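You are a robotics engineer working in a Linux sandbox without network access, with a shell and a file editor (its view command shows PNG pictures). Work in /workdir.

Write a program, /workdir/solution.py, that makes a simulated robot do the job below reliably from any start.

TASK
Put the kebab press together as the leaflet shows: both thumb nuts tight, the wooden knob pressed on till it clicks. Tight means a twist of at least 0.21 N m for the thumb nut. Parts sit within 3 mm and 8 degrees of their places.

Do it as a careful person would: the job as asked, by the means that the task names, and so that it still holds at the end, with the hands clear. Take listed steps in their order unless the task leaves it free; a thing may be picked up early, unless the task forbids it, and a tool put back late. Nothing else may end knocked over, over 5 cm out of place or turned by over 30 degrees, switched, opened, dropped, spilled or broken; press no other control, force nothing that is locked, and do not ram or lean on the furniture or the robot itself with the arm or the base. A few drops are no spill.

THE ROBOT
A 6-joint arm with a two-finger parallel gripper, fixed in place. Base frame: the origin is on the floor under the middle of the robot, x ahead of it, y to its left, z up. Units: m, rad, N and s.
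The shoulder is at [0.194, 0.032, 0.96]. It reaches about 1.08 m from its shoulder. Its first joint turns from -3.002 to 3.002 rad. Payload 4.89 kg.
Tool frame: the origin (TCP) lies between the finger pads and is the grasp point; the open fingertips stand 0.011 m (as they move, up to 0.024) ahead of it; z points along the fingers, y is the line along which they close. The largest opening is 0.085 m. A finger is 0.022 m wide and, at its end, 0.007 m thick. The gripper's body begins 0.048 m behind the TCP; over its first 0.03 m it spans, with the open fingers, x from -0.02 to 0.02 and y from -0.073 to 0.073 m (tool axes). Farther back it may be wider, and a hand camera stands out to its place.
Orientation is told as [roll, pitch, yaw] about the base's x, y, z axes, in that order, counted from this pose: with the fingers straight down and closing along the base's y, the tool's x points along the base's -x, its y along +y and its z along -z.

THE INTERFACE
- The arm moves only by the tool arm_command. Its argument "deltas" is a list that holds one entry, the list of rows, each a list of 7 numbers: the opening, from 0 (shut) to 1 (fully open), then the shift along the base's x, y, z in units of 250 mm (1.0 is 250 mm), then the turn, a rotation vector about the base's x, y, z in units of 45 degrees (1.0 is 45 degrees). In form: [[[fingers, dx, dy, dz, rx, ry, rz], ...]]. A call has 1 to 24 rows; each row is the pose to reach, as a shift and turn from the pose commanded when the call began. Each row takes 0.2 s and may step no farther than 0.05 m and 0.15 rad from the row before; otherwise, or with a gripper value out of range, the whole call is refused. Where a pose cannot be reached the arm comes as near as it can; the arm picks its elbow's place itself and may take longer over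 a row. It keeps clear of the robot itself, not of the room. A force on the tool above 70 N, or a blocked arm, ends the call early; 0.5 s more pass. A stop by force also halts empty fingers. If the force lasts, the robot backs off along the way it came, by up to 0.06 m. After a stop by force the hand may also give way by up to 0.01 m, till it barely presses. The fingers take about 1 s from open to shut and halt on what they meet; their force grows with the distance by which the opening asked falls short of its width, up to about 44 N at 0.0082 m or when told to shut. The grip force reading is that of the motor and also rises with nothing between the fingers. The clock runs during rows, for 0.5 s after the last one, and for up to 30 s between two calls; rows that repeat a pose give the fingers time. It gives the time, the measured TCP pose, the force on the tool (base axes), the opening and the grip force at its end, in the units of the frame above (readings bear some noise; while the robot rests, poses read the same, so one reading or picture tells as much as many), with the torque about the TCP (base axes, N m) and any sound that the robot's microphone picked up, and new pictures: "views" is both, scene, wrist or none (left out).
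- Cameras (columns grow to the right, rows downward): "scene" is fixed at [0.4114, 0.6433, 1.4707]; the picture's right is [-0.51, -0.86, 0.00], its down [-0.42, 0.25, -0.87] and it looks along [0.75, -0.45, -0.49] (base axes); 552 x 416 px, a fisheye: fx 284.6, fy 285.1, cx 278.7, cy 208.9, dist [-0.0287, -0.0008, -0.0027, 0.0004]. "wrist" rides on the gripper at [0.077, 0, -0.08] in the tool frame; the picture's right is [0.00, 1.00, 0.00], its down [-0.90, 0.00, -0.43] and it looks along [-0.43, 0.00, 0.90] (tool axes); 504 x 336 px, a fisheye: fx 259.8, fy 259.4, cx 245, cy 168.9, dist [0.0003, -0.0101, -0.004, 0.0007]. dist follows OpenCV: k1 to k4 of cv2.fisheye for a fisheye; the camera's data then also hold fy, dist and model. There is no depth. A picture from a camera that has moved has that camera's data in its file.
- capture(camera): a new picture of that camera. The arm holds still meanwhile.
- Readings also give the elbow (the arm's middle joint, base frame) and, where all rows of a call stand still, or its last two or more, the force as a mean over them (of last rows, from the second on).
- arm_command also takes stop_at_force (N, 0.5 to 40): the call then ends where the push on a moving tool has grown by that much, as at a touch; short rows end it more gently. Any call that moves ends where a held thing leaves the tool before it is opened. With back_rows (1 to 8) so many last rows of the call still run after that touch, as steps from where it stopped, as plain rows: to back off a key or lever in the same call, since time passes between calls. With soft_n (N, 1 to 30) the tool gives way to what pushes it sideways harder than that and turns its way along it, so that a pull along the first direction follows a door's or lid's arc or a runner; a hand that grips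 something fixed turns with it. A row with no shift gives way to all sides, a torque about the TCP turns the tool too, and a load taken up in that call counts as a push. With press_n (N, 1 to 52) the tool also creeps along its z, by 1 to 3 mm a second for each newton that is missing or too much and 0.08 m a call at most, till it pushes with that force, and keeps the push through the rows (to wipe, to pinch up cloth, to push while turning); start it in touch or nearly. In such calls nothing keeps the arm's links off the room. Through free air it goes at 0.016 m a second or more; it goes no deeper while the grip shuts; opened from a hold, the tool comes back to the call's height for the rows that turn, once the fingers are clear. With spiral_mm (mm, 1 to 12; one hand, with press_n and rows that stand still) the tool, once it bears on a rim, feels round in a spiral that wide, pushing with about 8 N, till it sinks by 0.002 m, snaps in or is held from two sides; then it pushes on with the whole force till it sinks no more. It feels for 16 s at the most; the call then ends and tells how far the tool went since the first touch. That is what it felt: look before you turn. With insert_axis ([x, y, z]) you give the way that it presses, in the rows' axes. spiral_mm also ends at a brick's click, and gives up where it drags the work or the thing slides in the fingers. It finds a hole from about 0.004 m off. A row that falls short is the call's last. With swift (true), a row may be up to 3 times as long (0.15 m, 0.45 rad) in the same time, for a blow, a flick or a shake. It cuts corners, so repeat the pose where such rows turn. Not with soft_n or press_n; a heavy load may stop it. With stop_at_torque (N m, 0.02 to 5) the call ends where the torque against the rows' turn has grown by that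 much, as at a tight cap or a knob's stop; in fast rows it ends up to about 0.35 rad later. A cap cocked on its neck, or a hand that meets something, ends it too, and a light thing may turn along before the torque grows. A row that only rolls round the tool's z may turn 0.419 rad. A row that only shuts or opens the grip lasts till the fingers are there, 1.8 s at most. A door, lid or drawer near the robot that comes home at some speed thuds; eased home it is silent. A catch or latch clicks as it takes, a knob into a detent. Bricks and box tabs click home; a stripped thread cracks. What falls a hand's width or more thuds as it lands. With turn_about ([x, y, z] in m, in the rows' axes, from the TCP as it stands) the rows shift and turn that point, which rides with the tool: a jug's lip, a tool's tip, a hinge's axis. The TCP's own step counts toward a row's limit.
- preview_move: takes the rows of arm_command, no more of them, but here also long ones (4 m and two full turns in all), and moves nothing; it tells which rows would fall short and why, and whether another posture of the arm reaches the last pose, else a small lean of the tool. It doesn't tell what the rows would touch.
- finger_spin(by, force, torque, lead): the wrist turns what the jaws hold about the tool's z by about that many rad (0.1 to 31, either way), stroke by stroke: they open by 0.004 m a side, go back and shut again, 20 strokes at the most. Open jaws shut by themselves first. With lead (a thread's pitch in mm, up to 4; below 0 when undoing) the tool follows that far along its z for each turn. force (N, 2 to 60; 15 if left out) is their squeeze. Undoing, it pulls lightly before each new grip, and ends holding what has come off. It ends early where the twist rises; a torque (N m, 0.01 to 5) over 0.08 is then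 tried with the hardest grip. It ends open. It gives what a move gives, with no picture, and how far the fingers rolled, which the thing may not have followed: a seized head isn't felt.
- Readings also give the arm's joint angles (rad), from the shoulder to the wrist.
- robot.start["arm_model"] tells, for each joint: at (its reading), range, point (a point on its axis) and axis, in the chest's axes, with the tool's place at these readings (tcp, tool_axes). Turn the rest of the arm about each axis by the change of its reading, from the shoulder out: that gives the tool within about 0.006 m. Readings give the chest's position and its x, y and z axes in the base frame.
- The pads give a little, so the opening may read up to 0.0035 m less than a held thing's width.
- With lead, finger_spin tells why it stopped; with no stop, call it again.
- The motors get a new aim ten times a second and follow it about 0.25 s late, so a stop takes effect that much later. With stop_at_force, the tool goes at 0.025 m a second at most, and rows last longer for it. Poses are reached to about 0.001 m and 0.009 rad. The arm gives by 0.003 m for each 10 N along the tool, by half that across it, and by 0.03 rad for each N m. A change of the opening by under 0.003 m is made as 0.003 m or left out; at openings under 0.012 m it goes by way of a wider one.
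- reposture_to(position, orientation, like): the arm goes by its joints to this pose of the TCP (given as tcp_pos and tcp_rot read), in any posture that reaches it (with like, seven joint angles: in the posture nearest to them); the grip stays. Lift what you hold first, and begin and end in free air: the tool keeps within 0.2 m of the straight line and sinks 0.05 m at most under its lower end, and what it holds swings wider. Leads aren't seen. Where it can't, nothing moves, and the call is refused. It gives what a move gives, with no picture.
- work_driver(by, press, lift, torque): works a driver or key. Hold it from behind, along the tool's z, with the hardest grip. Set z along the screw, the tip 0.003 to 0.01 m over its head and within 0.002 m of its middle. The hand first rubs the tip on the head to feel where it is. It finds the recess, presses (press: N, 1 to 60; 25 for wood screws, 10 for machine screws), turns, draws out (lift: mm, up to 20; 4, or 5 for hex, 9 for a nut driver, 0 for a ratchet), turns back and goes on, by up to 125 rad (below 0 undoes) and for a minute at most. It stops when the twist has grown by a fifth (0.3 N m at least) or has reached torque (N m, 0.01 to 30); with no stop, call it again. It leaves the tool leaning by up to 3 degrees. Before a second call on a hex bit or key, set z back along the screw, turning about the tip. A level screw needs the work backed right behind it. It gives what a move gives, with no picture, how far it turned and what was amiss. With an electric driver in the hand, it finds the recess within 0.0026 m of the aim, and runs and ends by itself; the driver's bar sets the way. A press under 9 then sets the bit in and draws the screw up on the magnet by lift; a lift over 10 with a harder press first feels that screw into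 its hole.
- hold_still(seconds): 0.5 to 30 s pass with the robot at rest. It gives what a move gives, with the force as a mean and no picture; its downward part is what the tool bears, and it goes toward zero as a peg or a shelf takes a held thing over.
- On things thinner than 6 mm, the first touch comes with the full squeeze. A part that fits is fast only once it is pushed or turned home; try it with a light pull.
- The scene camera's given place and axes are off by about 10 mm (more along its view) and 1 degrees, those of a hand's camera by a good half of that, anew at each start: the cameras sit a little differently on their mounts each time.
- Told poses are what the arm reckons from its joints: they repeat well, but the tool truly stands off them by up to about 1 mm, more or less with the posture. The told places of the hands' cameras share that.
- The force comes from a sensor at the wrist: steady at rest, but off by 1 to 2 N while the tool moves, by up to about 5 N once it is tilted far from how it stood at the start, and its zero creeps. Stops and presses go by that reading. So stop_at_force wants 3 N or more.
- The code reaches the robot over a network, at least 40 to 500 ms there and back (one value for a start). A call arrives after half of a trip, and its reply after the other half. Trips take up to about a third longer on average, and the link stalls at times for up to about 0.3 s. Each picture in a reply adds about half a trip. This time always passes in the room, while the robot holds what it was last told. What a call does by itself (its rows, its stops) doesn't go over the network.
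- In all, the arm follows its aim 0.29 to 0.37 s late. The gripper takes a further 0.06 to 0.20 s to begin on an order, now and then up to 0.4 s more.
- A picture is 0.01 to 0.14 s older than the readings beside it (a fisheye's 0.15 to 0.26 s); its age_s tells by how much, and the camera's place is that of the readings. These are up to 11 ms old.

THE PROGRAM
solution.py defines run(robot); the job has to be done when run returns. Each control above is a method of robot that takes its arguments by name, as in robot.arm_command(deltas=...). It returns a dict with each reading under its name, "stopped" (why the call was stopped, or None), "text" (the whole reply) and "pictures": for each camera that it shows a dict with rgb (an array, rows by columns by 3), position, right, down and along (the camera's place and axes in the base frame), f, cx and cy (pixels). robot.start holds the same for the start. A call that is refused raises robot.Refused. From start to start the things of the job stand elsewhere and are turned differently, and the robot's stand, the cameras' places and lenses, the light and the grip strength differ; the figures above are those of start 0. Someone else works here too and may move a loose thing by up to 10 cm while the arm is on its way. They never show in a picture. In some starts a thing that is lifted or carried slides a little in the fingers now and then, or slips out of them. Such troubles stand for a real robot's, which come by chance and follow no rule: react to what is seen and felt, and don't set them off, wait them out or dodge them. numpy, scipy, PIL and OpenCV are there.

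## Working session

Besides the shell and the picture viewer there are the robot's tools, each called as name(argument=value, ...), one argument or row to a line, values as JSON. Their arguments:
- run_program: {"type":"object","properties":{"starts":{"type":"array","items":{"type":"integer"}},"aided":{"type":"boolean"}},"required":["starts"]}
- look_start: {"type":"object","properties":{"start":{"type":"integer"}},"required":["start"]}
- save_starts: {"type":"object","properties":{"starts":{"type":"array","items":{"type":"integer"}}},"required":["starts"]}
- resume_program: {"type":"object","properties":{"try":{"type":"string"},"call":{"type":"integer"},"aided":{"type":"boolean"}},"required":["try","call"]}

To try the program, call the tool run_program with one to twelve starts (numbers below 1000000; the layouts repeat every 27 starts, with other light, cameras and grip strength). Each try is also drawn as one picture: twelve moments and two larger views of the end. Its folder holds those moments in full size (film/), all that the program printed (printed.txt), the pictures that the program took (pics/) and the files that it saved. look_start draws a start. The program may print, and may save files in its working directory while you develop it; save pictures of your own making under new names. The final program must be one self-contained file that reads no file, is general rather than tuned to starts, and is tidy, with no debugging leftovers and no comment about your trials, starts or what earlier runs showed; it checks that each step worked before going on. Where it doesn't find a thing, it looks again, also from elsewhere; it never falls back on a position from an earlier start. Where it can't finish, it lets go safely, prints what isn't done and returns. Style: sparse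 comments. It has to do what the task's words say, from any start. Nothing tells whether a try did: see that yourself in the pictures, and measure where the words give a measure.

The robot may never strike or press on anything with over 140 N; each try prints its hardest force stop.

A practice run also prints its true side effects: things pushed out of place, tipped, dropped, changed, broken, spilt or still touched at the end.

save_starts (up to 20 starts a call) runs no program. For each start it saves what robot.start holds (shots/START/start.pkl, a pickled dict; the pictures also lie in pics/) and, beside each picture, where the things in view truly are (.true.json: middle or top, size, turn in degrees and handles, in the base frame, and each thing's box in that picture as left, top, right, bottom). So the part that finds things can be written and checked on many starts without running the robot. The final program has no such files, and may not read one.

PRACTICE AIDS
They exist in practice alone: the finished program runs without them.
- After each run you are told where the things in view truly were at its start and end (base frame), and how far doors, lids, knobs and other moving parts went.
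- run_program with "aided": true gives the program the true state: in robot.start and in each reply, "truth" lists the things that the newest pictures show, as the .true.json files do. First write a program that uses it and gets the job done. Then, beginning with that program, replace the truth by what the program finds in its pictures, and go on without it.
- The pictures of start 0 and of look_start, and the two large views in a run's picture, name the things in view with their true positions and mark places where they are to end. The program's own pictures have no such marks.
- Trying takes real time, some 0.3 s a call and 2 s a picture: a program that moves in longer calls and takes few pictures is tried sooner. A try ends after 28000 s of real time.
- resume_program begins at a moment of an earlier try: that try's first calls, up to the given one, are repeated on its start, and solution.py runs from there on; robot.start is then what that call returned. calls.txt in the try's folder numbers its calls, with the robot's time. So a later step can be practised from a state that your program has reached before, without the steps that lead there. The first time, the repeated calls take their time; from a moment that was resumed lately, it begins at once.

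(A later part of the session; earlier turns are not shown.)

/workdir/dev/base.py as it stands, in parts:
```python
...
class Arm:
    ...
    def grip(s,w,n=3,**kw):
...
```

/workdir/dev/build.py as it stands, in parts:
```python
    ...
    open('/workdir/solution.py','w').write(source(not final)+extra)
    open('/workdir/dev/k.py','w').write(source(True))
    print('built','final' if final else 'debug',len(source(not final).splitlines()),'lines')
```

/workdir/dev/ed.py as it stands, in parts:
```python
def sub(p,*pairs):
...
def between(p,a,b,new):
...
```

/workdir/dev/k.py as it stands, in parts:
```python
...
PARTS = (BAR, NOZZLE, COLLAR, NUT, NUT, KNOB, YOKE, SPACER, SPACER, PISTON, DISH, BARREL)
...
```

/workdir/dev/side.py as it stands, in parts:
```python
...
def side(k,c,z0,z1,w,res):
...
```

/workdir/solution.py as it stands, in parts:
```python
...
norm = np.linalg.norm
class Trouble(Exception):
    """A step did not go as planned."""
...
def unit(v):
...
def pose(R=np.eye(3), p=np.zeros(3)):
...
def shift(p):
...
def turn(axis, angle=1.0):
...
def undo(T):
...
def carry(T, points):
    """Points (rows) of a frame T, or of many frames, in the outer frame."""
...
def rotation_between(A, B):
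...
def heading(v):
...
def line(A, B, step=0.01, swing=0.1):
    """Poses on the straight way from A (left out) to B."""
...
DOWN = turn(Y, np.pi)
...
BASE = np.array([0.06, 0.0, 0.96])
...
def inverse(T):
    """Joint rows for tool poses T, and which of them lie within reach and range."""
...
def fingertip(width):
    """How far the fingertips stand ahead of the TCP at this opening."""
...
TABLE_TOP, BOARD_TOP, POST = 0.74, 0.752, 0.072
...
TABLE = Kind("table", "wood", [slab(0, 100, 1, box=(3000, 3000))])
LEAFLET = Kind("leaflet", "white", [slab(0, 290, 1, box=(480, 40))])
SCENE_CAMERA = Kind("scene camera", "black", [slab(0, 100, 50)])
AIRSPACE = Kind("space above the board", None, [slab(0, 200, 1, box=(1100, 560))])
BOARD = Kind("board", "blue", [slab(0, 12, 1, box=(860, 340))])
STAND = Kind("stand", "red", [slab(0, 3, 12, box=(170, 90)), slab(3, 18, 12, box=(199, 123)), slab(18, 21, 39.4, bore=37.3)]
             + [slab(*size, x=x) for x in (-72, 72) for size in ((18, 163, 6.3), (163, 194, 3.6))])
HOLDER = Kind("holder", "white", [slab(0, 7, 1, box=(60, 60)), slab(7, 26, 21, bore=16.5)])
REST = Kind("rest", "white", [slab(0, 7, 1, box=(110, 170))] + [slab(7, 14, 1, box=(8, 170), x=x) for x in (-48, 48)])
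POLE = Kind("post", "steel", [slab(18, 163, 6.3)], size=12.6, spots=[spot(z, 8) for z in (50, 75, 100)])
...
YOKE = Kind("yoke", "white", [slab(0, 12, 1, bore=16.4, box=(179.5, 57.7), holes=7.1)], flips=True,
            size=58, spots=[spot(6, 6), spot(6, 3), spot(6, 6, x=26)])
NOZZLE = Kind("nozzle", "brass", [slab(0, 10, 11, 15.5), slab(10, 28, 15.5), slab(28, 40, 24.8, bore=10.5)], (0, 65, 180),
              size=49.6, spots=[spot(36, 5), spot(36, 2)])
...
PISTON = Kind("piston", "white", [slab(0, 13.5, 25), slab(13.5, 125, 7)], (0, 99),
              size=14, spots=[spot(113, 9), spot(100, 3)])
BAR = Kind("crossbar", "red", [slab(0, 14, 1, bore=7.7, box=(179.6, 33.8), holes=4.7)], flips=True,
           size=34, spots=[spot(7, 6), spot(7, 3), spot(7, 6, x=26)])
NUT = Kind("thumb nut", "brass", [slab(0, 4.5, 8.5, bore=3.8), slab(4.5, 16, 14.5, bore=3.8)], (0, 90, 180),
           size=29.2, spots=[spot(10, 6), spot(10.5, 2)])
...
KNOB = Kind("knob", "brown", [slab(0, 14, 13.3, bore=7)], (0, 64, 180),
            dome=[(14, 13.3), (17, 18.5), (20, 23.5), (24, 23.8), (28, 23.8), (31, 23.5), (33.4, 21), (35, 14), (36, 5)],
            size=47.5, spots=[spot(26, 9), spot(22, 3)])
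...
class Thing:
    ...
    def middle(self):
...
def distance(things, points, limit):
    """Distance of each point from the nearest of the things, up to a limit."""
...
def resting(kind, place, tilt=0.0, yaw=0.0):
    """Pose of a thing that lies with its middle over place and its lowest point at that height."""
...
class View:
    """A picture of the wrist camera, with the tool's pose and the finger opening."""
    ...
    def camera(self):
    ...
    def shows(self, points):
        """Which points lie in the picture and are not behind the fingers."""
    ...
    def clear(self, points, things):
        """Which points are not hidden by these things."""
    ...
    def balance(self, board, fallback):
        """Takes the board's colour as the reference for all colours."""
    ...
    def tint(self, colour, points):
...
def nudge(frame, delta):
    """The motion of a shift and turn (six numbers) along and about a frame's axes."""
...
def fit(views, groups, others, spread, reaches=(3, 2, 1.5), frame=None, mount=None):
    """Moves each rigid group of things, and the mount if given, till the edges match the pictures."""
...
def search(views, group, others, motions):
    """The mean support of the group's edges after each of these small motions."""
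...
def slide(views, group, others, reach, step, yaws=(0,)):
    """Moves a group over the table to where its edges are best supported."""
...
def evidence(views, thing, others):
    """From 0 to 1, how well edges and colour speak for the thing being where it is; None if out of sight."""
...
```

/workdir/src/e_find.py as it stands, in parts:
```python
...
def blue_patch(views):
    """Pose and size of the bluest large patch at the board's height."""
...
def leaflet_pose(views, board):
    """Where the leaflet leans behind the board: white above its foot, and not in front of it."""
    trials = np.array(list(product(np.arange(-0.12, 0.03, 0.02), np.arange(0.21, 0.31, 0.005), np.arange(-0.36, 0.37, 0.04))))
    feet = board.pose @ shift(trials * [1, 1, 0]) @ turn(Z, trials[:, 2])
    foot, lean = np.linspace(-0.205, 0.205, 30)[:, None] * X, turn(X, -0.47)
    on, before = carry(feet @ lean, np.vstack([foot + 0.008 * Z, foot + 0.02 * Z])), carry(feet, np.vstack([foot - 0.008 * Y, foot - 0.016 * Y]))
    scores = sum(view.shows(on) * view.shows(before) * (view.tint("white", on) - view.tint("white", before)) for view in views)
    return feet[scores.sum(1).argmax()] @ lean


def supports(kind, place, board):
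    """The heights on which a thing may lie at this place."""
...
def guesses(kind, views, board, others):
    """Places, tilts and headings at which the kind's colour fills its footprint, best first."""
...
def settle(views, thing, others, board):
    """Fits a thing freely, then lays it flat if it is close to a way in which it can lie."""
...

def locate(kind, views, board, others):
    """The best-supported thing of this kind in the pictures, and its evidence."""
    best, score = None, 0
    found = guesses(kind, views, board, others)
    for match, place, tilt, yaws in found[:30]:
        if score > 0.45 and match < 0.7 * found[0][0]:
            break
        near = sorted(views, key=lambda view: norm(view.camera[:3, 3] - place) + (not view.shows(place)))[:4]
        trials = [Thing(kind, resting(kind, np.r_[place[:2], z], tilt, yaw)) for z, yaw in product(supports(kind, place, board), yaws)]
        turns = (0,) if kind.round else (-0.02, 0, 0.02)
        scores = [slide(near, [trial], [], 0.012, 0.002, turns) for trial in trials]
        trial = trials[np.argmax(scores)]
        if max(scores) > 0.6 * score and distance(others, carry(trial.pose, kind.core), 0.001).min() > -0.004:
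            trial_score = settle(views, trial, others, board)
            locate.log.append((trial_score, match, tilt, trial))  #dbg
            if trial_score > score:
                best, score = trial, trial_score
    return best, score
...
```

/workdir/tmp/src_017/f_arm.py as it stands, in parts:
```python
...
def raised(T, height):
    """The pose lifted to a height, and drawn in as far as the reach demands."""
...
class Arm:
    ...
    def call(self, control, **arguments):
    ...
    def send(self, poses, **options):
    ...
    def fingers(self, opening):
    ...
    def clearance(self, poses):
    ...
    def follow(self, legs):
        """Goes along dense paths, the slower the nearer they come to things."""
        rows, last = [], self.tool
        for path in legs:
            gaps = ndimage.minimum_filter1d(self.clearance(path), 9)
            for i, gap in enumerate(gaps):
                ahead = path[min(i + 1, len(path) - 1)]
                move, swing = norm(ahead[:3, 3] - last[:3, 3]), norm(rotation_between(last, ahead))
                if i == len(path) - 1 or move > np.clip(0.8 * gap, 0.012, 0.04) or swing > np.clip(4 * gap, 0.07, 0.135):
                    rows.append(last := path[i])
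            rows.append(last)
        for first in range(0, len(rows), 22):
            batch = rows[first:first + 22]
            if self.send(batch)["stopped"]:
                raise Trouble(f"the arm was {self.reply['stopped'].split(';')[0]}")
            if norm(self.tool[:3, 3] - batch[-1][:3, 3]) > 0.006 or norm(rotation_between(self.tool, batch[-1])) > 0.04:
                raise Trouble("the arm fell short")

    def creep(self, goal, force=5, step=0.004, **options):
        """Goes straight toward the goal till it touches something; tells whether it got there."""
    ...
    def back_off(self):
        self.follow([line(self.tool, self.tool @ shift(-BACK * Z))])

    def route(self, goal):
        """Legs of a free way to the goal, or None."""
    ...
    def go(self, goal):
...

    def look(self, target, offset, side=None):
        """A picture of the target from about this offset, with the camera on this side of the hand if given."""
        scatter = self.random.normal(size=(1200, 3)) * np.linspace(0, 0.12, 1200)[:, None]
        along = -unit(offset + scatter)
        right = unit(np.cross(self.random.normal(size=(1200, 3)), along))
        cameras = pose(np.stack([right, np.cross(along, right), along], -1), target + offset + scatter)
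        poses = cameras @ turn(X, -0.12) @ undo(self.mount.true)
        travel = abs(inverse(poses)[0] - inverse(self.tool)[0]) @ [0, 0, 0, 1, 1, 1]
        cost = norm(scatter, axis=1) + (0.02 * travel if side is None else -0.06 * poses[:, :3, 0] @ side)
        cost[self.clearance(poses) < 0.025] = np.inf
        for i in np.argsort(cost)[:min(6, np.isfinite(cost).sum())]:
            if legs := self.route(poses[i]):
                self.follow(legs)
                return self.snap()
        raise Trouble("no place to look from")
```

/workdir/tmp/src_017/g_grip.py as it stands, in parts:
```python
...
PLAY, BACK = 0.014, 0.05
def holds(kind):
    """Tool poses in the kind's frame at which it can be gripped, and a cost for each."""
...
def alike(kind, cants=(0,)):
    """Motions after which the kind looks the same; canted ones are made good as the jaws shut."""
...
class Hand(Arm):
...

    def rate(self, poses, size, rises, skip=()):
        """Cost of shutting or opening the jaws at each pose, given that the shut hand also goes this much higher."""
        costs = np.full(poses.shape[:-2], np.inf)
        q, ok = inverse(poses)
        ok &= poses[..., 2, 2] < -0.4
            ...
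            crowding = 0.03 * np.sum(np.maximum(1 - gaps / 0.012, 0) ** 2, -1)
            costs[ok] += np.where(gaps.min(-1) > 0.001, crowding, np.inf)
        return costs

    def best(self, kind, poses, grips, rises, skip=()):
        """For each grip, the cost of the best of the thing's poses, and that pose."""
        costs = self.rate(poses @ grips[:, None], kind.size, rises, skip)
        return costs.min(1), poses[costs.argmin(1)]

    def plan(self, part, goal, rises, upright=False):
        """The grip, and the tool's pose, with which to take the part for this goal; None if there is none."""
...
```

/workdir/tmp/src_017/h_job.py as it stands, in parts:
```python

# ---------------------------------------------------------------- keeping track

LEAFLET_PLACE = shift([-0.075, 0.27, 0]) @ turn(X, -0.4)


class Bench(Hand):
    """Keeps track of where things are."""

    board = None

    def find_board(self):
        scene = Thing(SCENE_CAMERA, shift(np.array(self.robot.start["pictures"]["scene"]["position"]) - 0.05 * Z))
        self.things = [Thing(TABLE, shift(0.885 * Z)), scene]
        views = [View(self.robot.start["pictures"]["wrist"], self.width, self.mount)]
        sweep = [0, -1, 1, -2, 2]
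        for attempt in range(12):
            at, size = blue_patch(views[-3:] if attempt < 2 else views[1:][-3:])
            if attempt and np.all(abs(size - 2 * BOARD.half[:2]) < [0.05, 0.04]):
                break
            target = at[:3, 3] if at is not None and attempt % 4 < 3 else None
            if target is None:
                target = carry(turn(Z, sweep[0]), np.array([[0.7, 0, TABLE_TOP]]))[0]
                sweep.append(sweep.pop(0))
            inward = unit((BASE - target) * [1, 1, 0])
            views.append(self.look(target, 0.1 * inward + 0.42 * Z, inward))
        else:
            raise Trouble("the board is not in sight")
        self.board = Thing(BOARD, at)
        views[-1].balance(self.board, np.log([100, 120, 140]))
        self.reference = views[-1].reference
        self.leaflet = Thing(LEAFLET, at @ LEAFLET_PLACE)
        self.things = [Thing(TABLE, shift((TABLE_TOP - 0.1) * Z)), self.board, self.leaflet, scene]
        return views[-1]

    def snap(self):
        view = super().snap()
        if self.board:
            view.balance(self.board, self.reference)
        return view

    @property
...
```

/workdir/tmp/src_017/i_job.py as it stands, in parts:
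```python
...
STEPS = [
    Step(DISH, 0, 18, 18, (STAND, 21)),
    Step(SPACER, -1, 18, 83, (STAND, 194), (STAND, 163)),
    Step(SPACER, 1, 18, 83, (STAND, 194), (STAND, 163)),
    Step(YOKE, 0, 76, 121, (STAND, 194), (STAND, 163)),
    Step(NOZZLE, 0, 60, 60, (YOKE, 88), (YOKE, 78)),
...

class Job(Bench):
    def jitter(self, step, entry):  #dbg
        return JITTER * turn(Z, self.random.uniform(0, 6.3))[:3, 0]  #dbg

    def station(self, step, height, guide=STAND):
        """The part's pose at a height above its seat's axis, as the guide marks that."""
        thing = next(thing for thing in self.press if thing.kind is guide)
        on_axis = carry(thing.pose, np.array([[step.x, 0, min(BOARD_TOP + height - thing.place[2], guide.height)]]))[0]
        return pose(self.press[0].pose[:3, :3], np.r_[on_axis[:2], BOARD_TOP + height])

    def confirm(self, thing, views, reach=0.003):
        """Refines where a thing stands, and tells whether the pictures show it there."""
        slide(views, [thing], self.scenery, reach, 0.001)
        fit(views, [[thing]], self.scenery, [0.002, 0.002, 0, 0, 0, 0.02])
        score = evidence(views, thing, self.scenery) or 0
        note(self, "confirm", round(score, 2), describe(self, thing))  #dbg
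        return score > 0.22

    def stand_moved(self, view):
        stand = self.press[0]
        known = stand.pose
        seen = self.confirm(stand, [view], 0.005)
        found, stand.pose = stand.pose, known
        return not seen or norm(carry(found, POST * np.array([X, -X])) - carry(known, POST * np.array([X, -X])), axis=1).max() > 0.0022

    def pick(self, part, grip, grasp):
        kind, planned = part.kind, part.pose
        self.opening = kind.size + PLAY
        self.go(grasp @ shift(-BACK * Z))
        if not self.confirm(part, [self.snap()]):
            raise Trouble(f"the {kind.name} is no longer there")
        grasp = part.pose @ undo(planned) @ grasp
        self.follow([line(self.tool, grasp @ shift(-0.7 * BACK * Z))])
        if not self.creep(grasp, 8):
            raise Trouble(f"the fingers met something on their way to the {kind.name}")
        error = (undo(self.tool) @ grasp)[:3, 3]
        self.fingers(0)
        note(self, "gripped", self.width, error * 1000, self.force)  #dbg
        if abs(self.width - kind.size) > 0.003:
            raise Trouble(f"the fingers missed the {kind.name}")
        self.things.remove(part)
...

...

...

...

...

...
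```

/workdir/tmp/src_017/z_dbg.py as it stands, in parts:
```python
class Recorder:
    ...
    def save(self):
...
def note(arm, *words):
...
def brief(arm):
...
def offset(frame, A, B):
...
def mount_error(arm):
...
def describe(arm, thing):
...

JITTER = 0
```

```bash
cd /workdir/dev && export OMP_NUM_THREADS=1 OPENBLAS_NUM_THREADS=1 && cat > /tmp/e2.py <<'E'
import sys; sys.path.insert(0,'/workdir/dev')
from ed import *
sub('e_find.py',('np.arange(-0.12, 0.03, 0.02)','np.arange(-0.16, 0.07, 0.02)'))
between('e_find.py','def locate(',None,'''def collides(thing, others):
    inside = distance(others, carry(thing.pose, thing.kind.core), 0.001) < -0.001
    return inside.mean() > 0.15 or any(other.kind is thing.kind and norm(other.middle - thing.middle) < 0.011 for other in others)


def locate(kind, views, board, others):
    """Things of this kind that the pictures may show, each with its evidence, best first."""
    found, best = [], 0
    hints = guesses(kind, views, board, others)
    for match, place, tilt, yaws in hints[:30]:
        if best > 0.45 and match < 0.7 * hints[0][0]:
            break
        near = sorted(views, key=lambda view: norm(view.camera[:3, 3] - place) + (not view.shows(place)))[:4]
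        trials = [Thing(kind, resting(kind, np.r_[place[:2], z], tilt, yaw)) for z, yaw in product(supports(kind, place, board), yaws)]
        turns = (0,) if kind.round else (-0.02, 0, 0.02)
        scores = [slide(near, [trial], [], 0.012, 0.002, turns) for trial in trials]
        trial = trials[np.argmax(scores)]
        if max(scores) > 0.6 * best and not collides(trial, others):
            found.append((settle(views, trial, others, board), trial))
            best = max(best, found[-1][0])
    return sorted(found, key=lambda pair: -pair[0])
''')
sub('f_arm.py',
 ('''            if norm(self.tool[:3, 3] - batch[-1][:3, 3]) > 0.006 or norm(rotation_between(self.tool, batch[-1])) > 0.04:
                raise Trouble("the arm fell short")
''','''            if norm(self.tool[:3, 3] - batch[-1][:3, 3]) > 0.015 or norm(rotation_between(self.tool, batch[-1])) > 0.06:
                raise Trouble("the arm fell short")
        if norm(self.tool[:3, 3] - last[:3, 3]) > 0.003:
            self.send([last])
'''),
 ('''        self.follow([line(self.tool, self.tool @ shift(-BACK * Z))])
''','''        """Draws the hand back along its fingers, as far as that is free."""
        path = line(self.tool, self.tool @ shift(-BACK * Z), 0.005)
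        free = np.r_[self.clearance(path) > min(self.clearance([self.tool])[0], 0) - 0.004, False]
        if free[0]:
            self.follow([path[:free.argmin()]])
'''),
 ('''with the camera on this side of the hand if given."""''','''with the camera on this side of the hand; None if there is no way."""'''),
 ('def look(self, target, offset, side=None):','def look(self, target, offset, side):'),
 ('''        travel = abs(inverse(poses)[0] - inverse(self.tool)[0]) @ [0, 0, 0, 1, 1, 1]
        cost = norm(scatter, axis=1) + (0.02 * travel if side is None else -0.06 * poses[:, :3, 0] @ side)
''','''        cost = norm(scatter, axis=1) - 0.06 * poses[:, :3, 0] @ side
'''),
 ('''        raise Trouble("no place to look from")
''',''))
open('/workdir/src/h_job.py','w').write('''

# ---------------------------------------------------------------- keeping track

class Bench(Hand):
    """Keeps track of where things are."""

    board, press = None, ()

    @property
    def scenery(self):
        """All that may hide a part."""
        return [thing for thing in self.things[2:] if thing.kind is not SCENE_CAMERA] + [self.held] * bool(self.held)

    @property
    def loose(self):
        return [thing for thing in self.things if thing.kind in PARTS and thing not in self.press]

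    def snap(self):
        view = super().snap()
        if self.board:
            view.balance(self.board, self.reference)
        return view

    def looks(self, shots):
        views = [view for shot in shots if (view := self.look(*shot))]
        if not views:
            raise Trouble("there is no place to look from")
        return views

    def tour(self):
        """Pictures of the whole board."""
        at = self.board.pose
        return self.looks((at[:3, 3] + along * at[:3, 0], at[:3, :3] @ offset, at[:3, :3] @ side) for along, offset, side in (
            (-0.22, (-0.1, -0.1, 0.33), -X), (-0.25, (0.06, 0.03, 0.33), X), (0, (0, 0.06, 0.35), Y),
            (0.25, (0.1, -0.1, 0.33), X), (0.22, (-0.06, 0.03, 0.33), -X), (0, (0, -0.17, 0.3), -Y)))

    def circle(self, target, out, up, angles):
        """Pictures of a place from several sides, counted from the robot's."""
        sides = turn(Z, np.array(angles))[:, :3, :3] @ unit((BASE - target) * [1, 1, 0])
        return self.looks((target, out * side + up * Z, side) for side in sides)

    def find_board(self):
        scene = Thing(SCENE_CAMERA, shift(np.array(self.robot.start["pictures"]["scene"]["position"]) - 0.05 * Z))
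        self.things = [Thing(TABLE, shift(0.885 * Z)), scene]
        views = [View(self.robot.start["pictures"]["wrist"], self.robot.start["width"], self.mount)]
        sweep = [0, -1, 1, -2, 2]
        for attempt in range(12):
            at, size = blue_patch(views[-3:] if attempt < 2 else views[1:][-3:])
            if attempt and np.all(abs(size - 2 * BOARD.half[:2]) < [0.05, 0.04]):
                break
            target = at[:3, 3] if at is not None and attempt % 4 < 3 else None
            if target is None:
                target = carry(turn(Z, sweep[0]), np.array([[0.7, 0, TABLE_TOP]]))[0]
                sweep.append(sweep.pop(0))
            views += self.circle(target, 0.1, 0.42, [0])
        else:
            raise Trouble("the board is not in sight")
        self.board = Thing(BOARD, at)
        views[-1].balance(self.board, np.log([100, 120, 140]))
        self.reference = views[-1].reference
        self.things = [Thing(TABLE, shift((TABLE_TOP - 0.1) * Z)), self.board, scene]
        return views[-1]

    def confirm(self, thing, views, reach=0.003):
        """Refines where a thing stands, and tells whether the pictures show it there."""
        slide(views, [thing], self.scenery, reach, 0.001)
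        fit(views, [[thing]], self.scenery, [0.002, 0.002, 0, 0, 0, 0.02])
        score = evidence(views, thing, self.scenery) or 0
        note(self, "confirm", round(score, 2), describe(self, thing))  #dbg
        return score > 0.22

    def add(self, kind, views):
        """Adds a thing of this kind if the pictures show one that is not known yet."""
        for score, thing in locate(kind, views, self.board, self.scenery)[:1]:
            note(self, "locate", round(score, 2), describe(self, thing))  #dbg
            if score > 0.3:
                thing.sure = score > 0.36 and thing.pose[2, 2] > 0.999 and kind is not KNOB
                self.things.append(thing)
                return thing

    def close_up(self, thing):
        return self.circle(thing.middle, 0.11, 0.17 + thing.kind.height / 2, (-1.2, 0.2, 1.6))

    def seek(self, kind):
        """Looks for a thing on and round the board, and takes a close look at whatever is like it."""
        seen = []
        for x, y in ((0, 0), (0.3, 0.05), (-0.3, 0.05), (0.55, 0.1), (-0.55, 0.1)):
            views = self.circle(carry(self.board.pose, np.array([[x, y, BOARD.height]]))[0], 0.11, 0.32, (-1.5, 0, 1.5, 3))
            for score, thing in locate(kind, views, self.board, self.scenery)[:4]:
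                if score > 0.15 and all(norm(thing.middle - place) > 0.04 for place in seen):
                    note(self, "seek", round(score, 2), describe(self, thing))  #dbg
                    seen.append(thing.middle)
                    if found := self.add(kind, self.close_up(thing)):
                        return found
        raise Trouble(f"the {kind.name} is not in sight")

    def study(self, part):
        """Finds a part anew from close by."""
        views = self.close_up(part)
        self.things.remove(part)
        if found := self.add(part.kind, views):
            found.sure |= norm(found.middle - part.middle) < 0.06

    def calibrate(self, views):
        flat = [[thing] for thing in self.loose if thing.pose[2, 2] > 0.999]
        fit(views, flat + [self.press], self.scenery, [0.003, 0.003, 0, 0, 0, 0.02], (3, 2, 1.5, 1.5), mount=self.mount)
        note(self, "mount", mount_error(self))  #dbg

    def survey(self):
        """Calibrates the camera and finds everything."""
        self.board, self.press = None, ()
        views = [self.find_board()]
        self.things.append(Thing(AIRSPACE, self.board.pose))
        self.things.append(Thing(LEAFLET, self.board.pose @ shift([-0.05, 0.22, 0]) @ turn(X, -0.47)))
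        views += self.tour()
        fit(views, [[self.board]], [], [0.02, 0.02, 0, 0, 0, 0.05], (20, 14, 10, 7, 6, 3, 3, 2, 2), mount=self.mount)
        self.things[-2:] = [Thing(LEAFLET, leaflet_pose(views, self.board))]
        self.press = [self.add(STAND, views) or self.seek(STAND)]
        for kind in PARTS:
            self.add(kind, views)
            if kind is NOZZLE:
                self.calibrate(views)
        for kind, riders in ((HOLDER, [NOZZLE]), (REST, [YOKE, BAR])):
            if middles := [thing.middle[:2] for thing in self.loose if thing.kind in riders]:
                rack = Thing(kind, pose(self.board.pose[:3, :3], np.r_[np.mean(middles, 0), BOARD_TOP]))
                slide(views, [rack], self.scenery, 0.06, 0.002)
                if self.confirm(rack, views):
                    self.things.append(rack)
        views += self.circle(self.press[0].middle, 0.15, 0.17, (-1.3, 0, 1.3))
        views += self.circle(self.press[0].middle, 0.04, 0.22, (2.5, -2.5))
        self.calibrate(views)
        note(self, "stand", describe(self, self.press[0]))  #dbg

    def follow_stand(self, views):
        """Finds the stand again, and with it all that is on it."""
        stand, known = self.press[0], self.press[0].pose
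        if not self.confirm(stand, views, 0.006):
            found = locate(STAND, views, self.board, [])
            if not found or found[0][0] < 0.22:
                stand.pose = known
                raise Trouble("the stand is not in sight")
            stand.pose = found[0][1].pose @ turn(Z, np.pi * (found[0][1].pose[:3, 0] @ known[:3, 0] < 0))
        for thing in self.press[1:]:
            thing.pose = stand.pose @ undo(known) @ thing.pose

    def review(self):
        """Looks everything over again, and finds what is no longer in its place."""
        airspace = Thing(AIRSPACE, self.board.pose)
        self.go(raised(self.tool, 1.02))
        self.things.append(airspace)
        try:
            views = self.tour()
        finally:
            self.things.remove(airspace)
        self.follow_stand(views)
        views += self.circle(self.press[0].middle, 0.15, 0.19, (-1.3, 0, 1.3))
        self.follow_stand(views)
        for thing in self.loose:
            if not self.confirm(thing, views):
                self.things.remove(thing)
        for kind in PARTS:
            if sum(thing.kind is kind for thing in self.things) < PARTS.count(kind):
                self.add(kind, views)
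''')
between('i_job.py','class Job(Bench):',None,'''class Job(Bench):
    reviewed = False

    def station(self, step, height, guide=STAND):
        """The part's pose at a height above its seat's axis, as the guide marks that."""
        thing = next(thing for thing in self.press if thing.kind is guide)
        on_axis = carry(thing.pose, np.array([[step.x, 0, min(BOARD_TOP + height - thing.place[2], guide.height)]]))[0]
        return pose(self.press[0].pose[:3, :3], np.r_[on_axis[:2], BOARD_TOP + height])

    def stand_moved(self, view):
        """Whether the picture shows too little red where the stand's foot should be."""
        stand = self.press[0]
        points = carry(stand.pose, np.array([(x, y, 0.018) for x, y in product(
            np.linspace(-0.09, 0.09, 19), np.linspace(-0.054, 0.054, 11))]))
        points = points[view.shows(points)]
        points = points[view.clear(points + 0.001 * Z, self.scenery)]
        note(self, "red", len(points), len(points) and view.tint("red", points).mean().round(2))  #dbg
        return len(points) > 15 and view.tint("red", points).mean() < 0.5

    def pick(self, part, grip, grasp):
        kind, planned = part.kind, part.pose
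        self.opening = kind.size + PLAY
        self.go(grasp @ shift(-BACK * Z))
        if not self.confirm(part, [self.snap()]):
            raise Trouble(f"the {kind.name} is no longer there")
        grasp = part.pose @ undo(planned) @ grasp
        self.follow([line(self.tool, grasp @ shift(-0.7 * BACK * Z))])
        if not self.creep(grasp, 8):
            raise Trouble(f"the fingers met something on their way to the {kind.name}")
        error = (undo(self.tool) @ grasp)[:3, 3]
        self.fingers(0)
        note(self, "gripped", self.width, error * 1000, self.force)  #dbg
        if abs(self.width - kind.size) > 0.003:
            raise Trouble(f"the fingers missed the {kind.name}")
        self.things.remove(part)
        self.held, self.grip, self.clicked = part, shift(error * [1, 0, 1]) @ undo(grip), False
        view = self.snap()
        fit([view], [[part]], self.scenery, [0.0006] * 3 + [0.008] * 3, (4, 3, 2, 1.5))
        self.seen_grip = undo(self.tool) @ part.pose
        note(self, "bias", round(evidence([view], part, self.scenery) or 0, 2), offset(pose(self.tool[:3, :3], part.middle), self.tool @ self.grip, part.pose), describe(self, part))  #dbg
        self.lift()

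    def lift(self):
        """Raises the held part straight up till it is free of all things."""
        path = shift(np.arange(0.025, 0.22, 0.005)[:, None] * Z) @ self.tool
        free = distance(self.things, carry(path @ self.grip, self.held.kind.body), 0.01).min(1) > 0.004
        if not self.creep(raised(self.tool, path[free.argmax(), 2, 3]), 15, 0.005):
            self.check_hold()
            raise Trouble(f"the {self.held.kind.name} is stuck")
        self.check_hold()

    def check_hold(self):
        if abs(self.width - self.held.kind.size) > 0.004:
            raise Trouble(f"the {self.held.kind.name} slipped")

    def measure_grip(self, view):
        """Compares how the part sits in the fingers with how it sat, and tells whether it has slid or swung."""
        self.check_hold()
        part = self.held
        part.pose = before = self.tool @ self.seen_grip
        still = search([view], [part], self.scenery, np.eye(4)[None])[0]
        pads = self.tool @ shift((fingertip(self.width) - 0.008) * Z)
        trials = np.array([(x, 0, z, 0, pitch, 0) for x, z, pitch in product(
            np.arange(-0.008, 0.0081, 0.0008), np.arange(-0.004, 0.016, 0.0008), np.arange(-0.3, 0.31, 0.025))])
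        motions = nudge(pads, trials)
        scores = search([view], [part], self.scenery, motions, 1000000)
        part.pose = motions[np.argmax(scores * (1 - 8 * norm(trials[:, :3], axis=1) - 0.8 * abs(trials[:, 4])))] @ before
        fit([view], [[part]], self.scenery, [0.001, 0, 0.001, 0, 0.01, 0], frame=pads)
        moved = search([view], [part], self.scenery, np.eye(4)[None])[0]
        slid = moved > 1.25 * still and norm(carry(part.pose, part.kind.body) - carry(before, part.kind.body), axis=1).max() > 0.001
        change = offset(pads, before, part.pose)  #dbg
        if slid:
            motion = undo(self.tool) @ part.pose @ undo(self.seen_grip)
            self.grip, self.seen_grip = motion @ self.grip, motion @ self.seen_grip
        part.pose = self.tool @ self.grip
        note(self, "held", "SLID" * bool(slid), round(still, 2), round(moved, 2), change, describe(self, part))  #dbg
        return slid

    def facing(self, goal, rises):
        """The best of the ways round in which the held part can be brought to the goal."""
        kind = self.held.kind
        (cost,), (best,) = self.best(kind, goal @ alike(kind), undo(self.grip)[None], rises, margin=-0.0015)
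        if np.isinf(cost):
            raise Trouble(f"the {kind.name} cannot be put there as it is held")
        return undo(goal) @ best

    def let_go(self, at):
        part, self.held = self.held, None
        self.fingers(part.kind.size + PLAY)
        part.pose = at
        self.things.append(part)
        self.back_off()

    def free_places(self, kind, near):
        """Places on the board, within easy reach and clear of all things, best first."""
        grid = carry(self.board.pose, np.array([(x, y, BOARD.height) for x, y in product(
            np.arange(-0.36, 0.37, 0.02), np.arange(-0.1, 0.13, 0.02))]))
        room = distance(self.scenery, grid + 0.01 * Z, 0.15) - kind.half.max()
        cost = 0.08 * norm(grid - near, axis=1) - np.minimum(room, 0.07) + np.maximum(norm((grid - BASE)[:, :2], axis=1) - 0.8, 0)
        places = []
        for i in np.argsort(cost):
            if room[i] > 0.015 and all(norm(grid[i] - place) > 0.07 for place in places):
                places.append(grid[i])
        return places[:4]

    def perches(self, part):
        """Poses in which to set a part down, upright if possible, else so that it comes to lie on its side."""
        kind = part.kind
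        yaws = heading(self.board.pose[:3, 0]) + np.arange(8) * np.pi / 4
        places = self.free_places(kind, part.middle)
        upright = [resting(kind, place, 0, yaw) for place in places for yaw in yaws[:1 if kind.round else 4]]
        return upright + [resting(kind, place, tilt, yaw) for tilt in (1.3, 1.57) for place in places for yaw in yaws if kind.round]

    def set_down(self, perch):
        part = self.held
        facing = self.facing(perch, (0, 0.02))
        for _ in range(2):
            self.go(shift(0.02 * Z) @ perch @ facing @ undo(self.grip))
            if not self.measure_grip(self.snap()):
                break
        self.creep(shift(-0.004 * Z) @ perch @ facing @ undo(self.grip), 4, 0.002)
        self.check_hold()
        part.sure = perch[2, 2] > 0.999
        self.let_go(perch)

    def move_over(self, part):
        """Puts a part nearer, or more upright, for a better grip."""
        for perch in self.perches(part):
            if plan := self.plan(part, perch, (0, 0.02)):
                note(self, "move over", perch[:3, 3], perch[2, 2], self.cost)  #dbg
                self.pick(part, *plan)
                return self.set_down(perch)
        raise Trouble(f"there is no way to grip the {part.kind.name}")

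    def thread(self, step, facing):
        """Lowers the held part onto or into its guides, and tells whether it got all the way."""
        def aim(height, guide):
            return self.station(step, height, guide) @ facing @ undo(self.grip)

        def height():
            self.check_hold()
            return (self.held.pose @ undo(facing))[2, 3] - BOARD_TOP

        for guide, entry in step.guides:
            if height() > entry and self.creep(aim(entry + 0.003, guide)):
                self.creep(aim(entry - 0.004, guide), step=0.002)
            note(self, "entry", round(entry * 1000), "at", round(height() * 1000, 1), "off", (self.held.pose @ undo(facing) - self.station(step, height(), guide))[:2, 3] * 1000, brief(self))  #dbg
            if height() > entry - 0.0013:
                self.send([self.tool] * 2, press_n=6, spiral_mm=3, insert_axis=[0, 0, -1])
                note(self, "SPIRAL", round(height() * 1000, 1), (self.held.pose @ undo(facing) - self.station(step, height(), guide))[:2, 3] * 1000, brief(self))  #dbg
            if height() > entry - 0.0013:
                return False
        falls = step.free > step.seat + 0.02
        if height() < step.free + 0.008 or self.creep(aim(step.free + 0.005, STAND), step=0.005):
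            self.creep(aim(step.free - 0.003 * (not falls), STAND), step=0.002)
        note(self, "down at", round(height() * 1000, 1), brief(self))  #dbg
        return height() < step.free + (0.02 if falls else 0.003)

    def insert(self, step):
        misses = 0
        for _ in range(6):
            facing = self.facing(self.station(step, step.free), step.rises)
            hover = self.station(step, step.hover, step.guides[0][0]) @ facing
            drop(self, hover @ undo(self.grip))  #dbg
            self.go(hover @ undo(self.grip))
            view = self.snap()
            if self.measure_grip(view):
                continue
            if self.stand_moved(view) and not self.reviewed:
                raise Trouble("the stand has moved")
            if self.thread(step, facing):
                return self.held.pose @ undo(facing)
            self.creep(shift((hover[2, 3] - self.held.place[2]) * Z) @ self.tool, 15, 0.005)
            if (misses := misses + 1) == 2:
                break
        raise Trouble(f"the {step.kind.name} does not go in")

    def is_on(self, part, step):
        """Whether the part sits on its guide already."""
        seat = self.station(step, step.seat)
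        offsets = carry(undo(seat) @ part.pose @ alike(part.kind), part.kind.body) - part.kind.body
        highest = step.free - step.seat - 0.002 if part.kind is NUT else 0.003
        return np.any((norm(offsets[..., :2], axis=-1).max(1) < 0.005) & (offsets[..., 2].max(1) < highest))

    def inspect(self, part, step):
        """Checks that the part has come to rest on its seat."""
        seat, expected, views = self.station(step, step.seat), part.pose, [self.snap()]
        for _ in range(2):
            part.pose = expected
            if self.confirm(part, views, 0.006) and norm(part.place - seat[:3, 3]) < 0.0026:
                note(self, "seated", (undo(seat) @ part.pose)[:2, 3] * 1000, (undo(seat) @ expected)[:2, 3] * 1000)  #dbg
                part.pose = pose(part.pose[:3, :3], (part.place + expected[:3, 3]) / 2)
                return
            note(self, "DOUBT", (undo(seat) @ part.pose)[:2, 3] * 1000)  #dbg
            views = self.circle(part.middle, 0.16, 0.14, (-0.9, 0.9))
        raise Trouble(f"the {part.kind.name} is not on its seat")

    def screw(self, nut, step):
        """Runs the nut down its stud and tightens it."""
        if self.held:
            self.held = None
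            self.things.append(nut)
        else:
            grasp = self.plan(nut, nut.pose, (0,), upright=True)
            if grasp is None:
                raise Trouble("there is no way to grip the thumb nut")
            self.opening = NUT.size + PLAY
            self.go(grasp[1] @ shift(-BACK * Z))
            self.creep(grasp[1], 8)
        heights = np.arange(step.seat - 0.003, step.hover, 0.0005)
        for _ in range(10):
            stopped = self.call("finger_spin", by=10, force=20, torque=0.27, lead=2)["stopped"]
            self.opening = self.width
            note(self, "spin", self.tool[2, 3], self.reply.get("fingers rolled"), brief(self))  #dbg
            nut.pose = self.station(step, step.seat)
            scores = search([self.snap()], [nut], self.scenery, shift((heights - step.seat)[:, None] * Z))
            height = heights[scores.argmax()]
            nut.pose = self.station(step, height)
            note(self, "nut at", round(height * 1000, 1), round(scores.max(), 2), describe(self, nut))  #dbg
            if stopped or scores.max() < 0.15:
                break
            upright = turn(Z, heading(self.tool[:3, 0]) + np.pi) @ DOWN
            centred = shift(nut.place + (0.006 + fingertip(NUT.size)) * Z) @ upright
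            self.follow([line(self.tool, shift(0.005 * Z) @ centred), line(shift(0.005 * Z) @ centred, centred)])
        self.back_off()
        if "torque" not in (stopped or "") or height > step.seat + 0.0025:
            raise Trouble("the thumb nut does not come tight")

    def press_knob(self, step):
        """Presses the knob with the shut fingertips till it clicks."""
        top = self.station(step, step.free + KNOB.height, PISTON)
        tips = np.array([DOWN @ turn(Y, pitch) @ shift(-fingertip(0) * Z) for pitch in np.radians([0, 8, -8, 16, -16])])
        poses = (shift(0.008 * Z) @ top @ alike(KNOB) @ tips[:, None]).reshape(-1, 4, 4)
        start = poses[self.rate(poses, 0, (0,)).argmin()]
        self.opening = 0
        self.go(start)
        self.creep(shift(-0.012 * Z) @ start, step=0.002)
        note(self, "knob touch", brief(self))  #dbg
        for _ in range(20):
            if self.clicked or self.force[2] > 55:
                break
            self.send([shift(-0.0015 * Z) @ self.tool] * 2)
        note(self, "knob", brief(self))  #dbg
        self.send(line(self.tool, shift(0.02 * Z) @ self.tool))
        self.back_off()
        if not self.clicked:
            raise Trouble("the knob does not click")

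    def draw_near(self):
        """Pulls the stand by a post till the arm can stand upright over both."""
        stand = self.press[0]
        for _ in range(3):
            post = max((Thing(POLE, stand.pose @ shift(x * X)) for x in (-POST, POST)), key=lambda post: norm(post.place - BASE))
            way = (BASE - post.place) * [1, 1, 0]
            if norm(way) < 0.865:
                return
            way *= 1 - 0.857 / norm(way)
            grips, costs = holds(POLE)
            poses = post.pose @ alike(POLE) @ grips[:, None]
            costs = costs[:, None] + self.rate(poses, POLE.size, ()) + self.rate(shift(way) @ poses, POLE.size, (), [stand])
            note(self, "drag", way, costs.min())  #dbg
            if np.isinf(costs.min()):
                return
            grasp = poses.reshape(-1, 4, 4)[costs.argmin()]
            self.opening = POLE.size + PLAY
            self.go(grasp @ shift(-BACK * Z))
            if self.creep(grasp, 8):
                self.fingers(0)
                self.creep(shift(way) @ self.tool, 35)
                note(self, "dragged", brief(self))  #dbg
                self.fingers(POLE.size + PLAY)
                stand.pose = shift((self.tool - grasp)[:3, 3] * [1, 1, 0]) @ stand.pose
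            self.back_off()
            self.review()

    def choose(self, step):
        """The nearest loose part for this step, once it is known well enough to be gripped."""
        for _ in range(4):
            parts = [thing for thing in self.loose if thing.kind is step.kind] or [self.seek(step.kind)]
            part = min(parts, key=lambda thing: norm(thing.place - self.station(step, step.free)[:3, 3]))
            if part.sure:
                return part
            self.study(part)
        raise Trouble(f"the {step.kind.name} cannot be made out")

    def put(self, step):
        kind = step.kind
        self.draw_near()
        for _ in range(4):
            part = self.choose(step)
            if self.is_on(part, step):
                part.pose = self.station(step, step.seat if kind is not NUT else part.place[2] - BOARD_TOP)
                break
            if plan := self.plan(part, self.station(step, step.free), step.rises, upright=kind is NUT):
                note(self, "==", kind.name, self.cost)  #dbg
                self.pick(part, *plan)
                reached = self.insert(step)
                if kind is not NUT:
                    self.let_go(pose(self.press[0].pose[:3, :3], np.r_[reached[:2, 3], BOARD_TOP + step.seat]))
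                break
            self.move_over(part)
        else:
            raise Trouble(f"there is no good grip on the {kind.name}")
        if kind is NUT:
            self.screw(part, step)
        self.inspect(part, step)
        if kind is KNOB:
            self.press_knob(step)
        self.press.append(part)

    def empty_hand(self):
        """Sets down what the hand still holds, opens it and draws it back."""
        if self.held:
            try:
                self.check_hold()
                self.lift()
                for perch in self.perches(self.held):
                    if np.isfinite(self.best(self.held.kind, perch @ alike(self.held.kind), undo(self.grip)[None], (0, 0.02))[0]):
                        return self.set_down(perch)
            except Trouble as trouble:
                note(self, "TROUBLE in empty_hand", trouble)  #dbg
                print(f"Cannot set the part down: {trouble}.")
        if self.held or self.opening < self.width - 0.002:
            self.fingers(self.width + PLAY)
        self.held = None
        self.back_off()

    def persist(self, action, *arguments):
        """Tries an action till it works, and looks things over after each mishap."""
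        for attempt in range(8):
            try:
                self.reviewed = attempt > 0
                if attempt:
                    self.empty_hand()
                if attempt and self.press:
                    self.review()
                return action(*arguments)
            except Trouble as trouble:
                note(self, "TROUBLE", trouble)  #dbg
                print(f"Mishap: {trouble}.")
        raise Trouble("it failed too often")


def run(robot):
    robot = Recorder(robot)  #dbg
    job = Job(robot)
    try:
        job.persist(job.survey)
        for step in STEPS:
            job.persist(job.put, step)
    except Trouble:
        print("Not done:", ", ".join(step.kind.name for step in STEPS[max(len(job.press) - 1, 0):]))
    finally:
        try:
            job.empty_hand()
            job.go(raised(job.tool, 1.1))
        except Trouble as trouble:
            print(f"The hand is not drawn back: {trouble}.")
        robot.save()  #dbg
''')
sub('g_grip.py',
 ('def rate(self, poses, size, rises, skip=()):','def rate(self, poses, size, rises, skip=(), margin=0.001):'),
 ('gaps.min(-1) > 0.001, crowding','gaps.min(-1) > margin, crowding'),
 ('def best(self, kind, poses, grips, rises, skip=()):','def best(self, kind, poses, grips, rises, skip=(), margin=0.001):'),
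 ('kind.size, rises, skip)','kind.size, rises, skip, margin)'))
sub('z_dbg.py',('JITTER = 0','''DROP = 0.4


def drop(job, goal):
    """Practice only: lets the held part fall somewhere on its way."""
    if not hasattr(job, "dice"):
        job.dice, job.tossed = np.random.default_rng(int(job.mount.told[:3, 3].sum() * 1e7) % 100000), set()
    if len(job.press) in job.tossed or not DROP:
        return
    job.tossed.add(len(job.press))
    if job.dice.random() > DROP or not (legs := job.route(goal)):
        return
    path = np.concatenate(legs)
    length = np.cumsum(np.r_[0, norm(np.diff(path[:, :3, 3], axis=0), axis=1)])
    k = max(2, np.searchsorted(length, job.dice.uniform(0.05, 0.97) * length[-1]))
    j = max(1, np.searchsorted(length, length[k] - 0.04))
    job.follow([path[:j]])
    m = min(len(path) - 1, np.searchsorted(length, length[k] + 0.03))
    rows = [(0, path[(j + k) // 2]), (0, path[k]), (job.width + 0.007, path[(k + m) // 2]), (job.width + 0.007, path[m])]
    note(job, "DROP", job.held.kind.name, path[k][:3, 3])
    job.call("arm_command", deltas=[[[w / 0.085, *(T[:3, 3] - job.tool[:3, 3]) / 0.25, *rotation_between(job.tool, T) / (np.pi / 4)] for w, T in rows]])
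    job.fingers(0)
    job.check_hold()'''))
E
python3 /tmp/e2.py && python3 build.py && python3 -c "import k" && python3 -m pyflakes ../solution.py 2>/dev/null | head
```

```text
built debug 1535 lines
```

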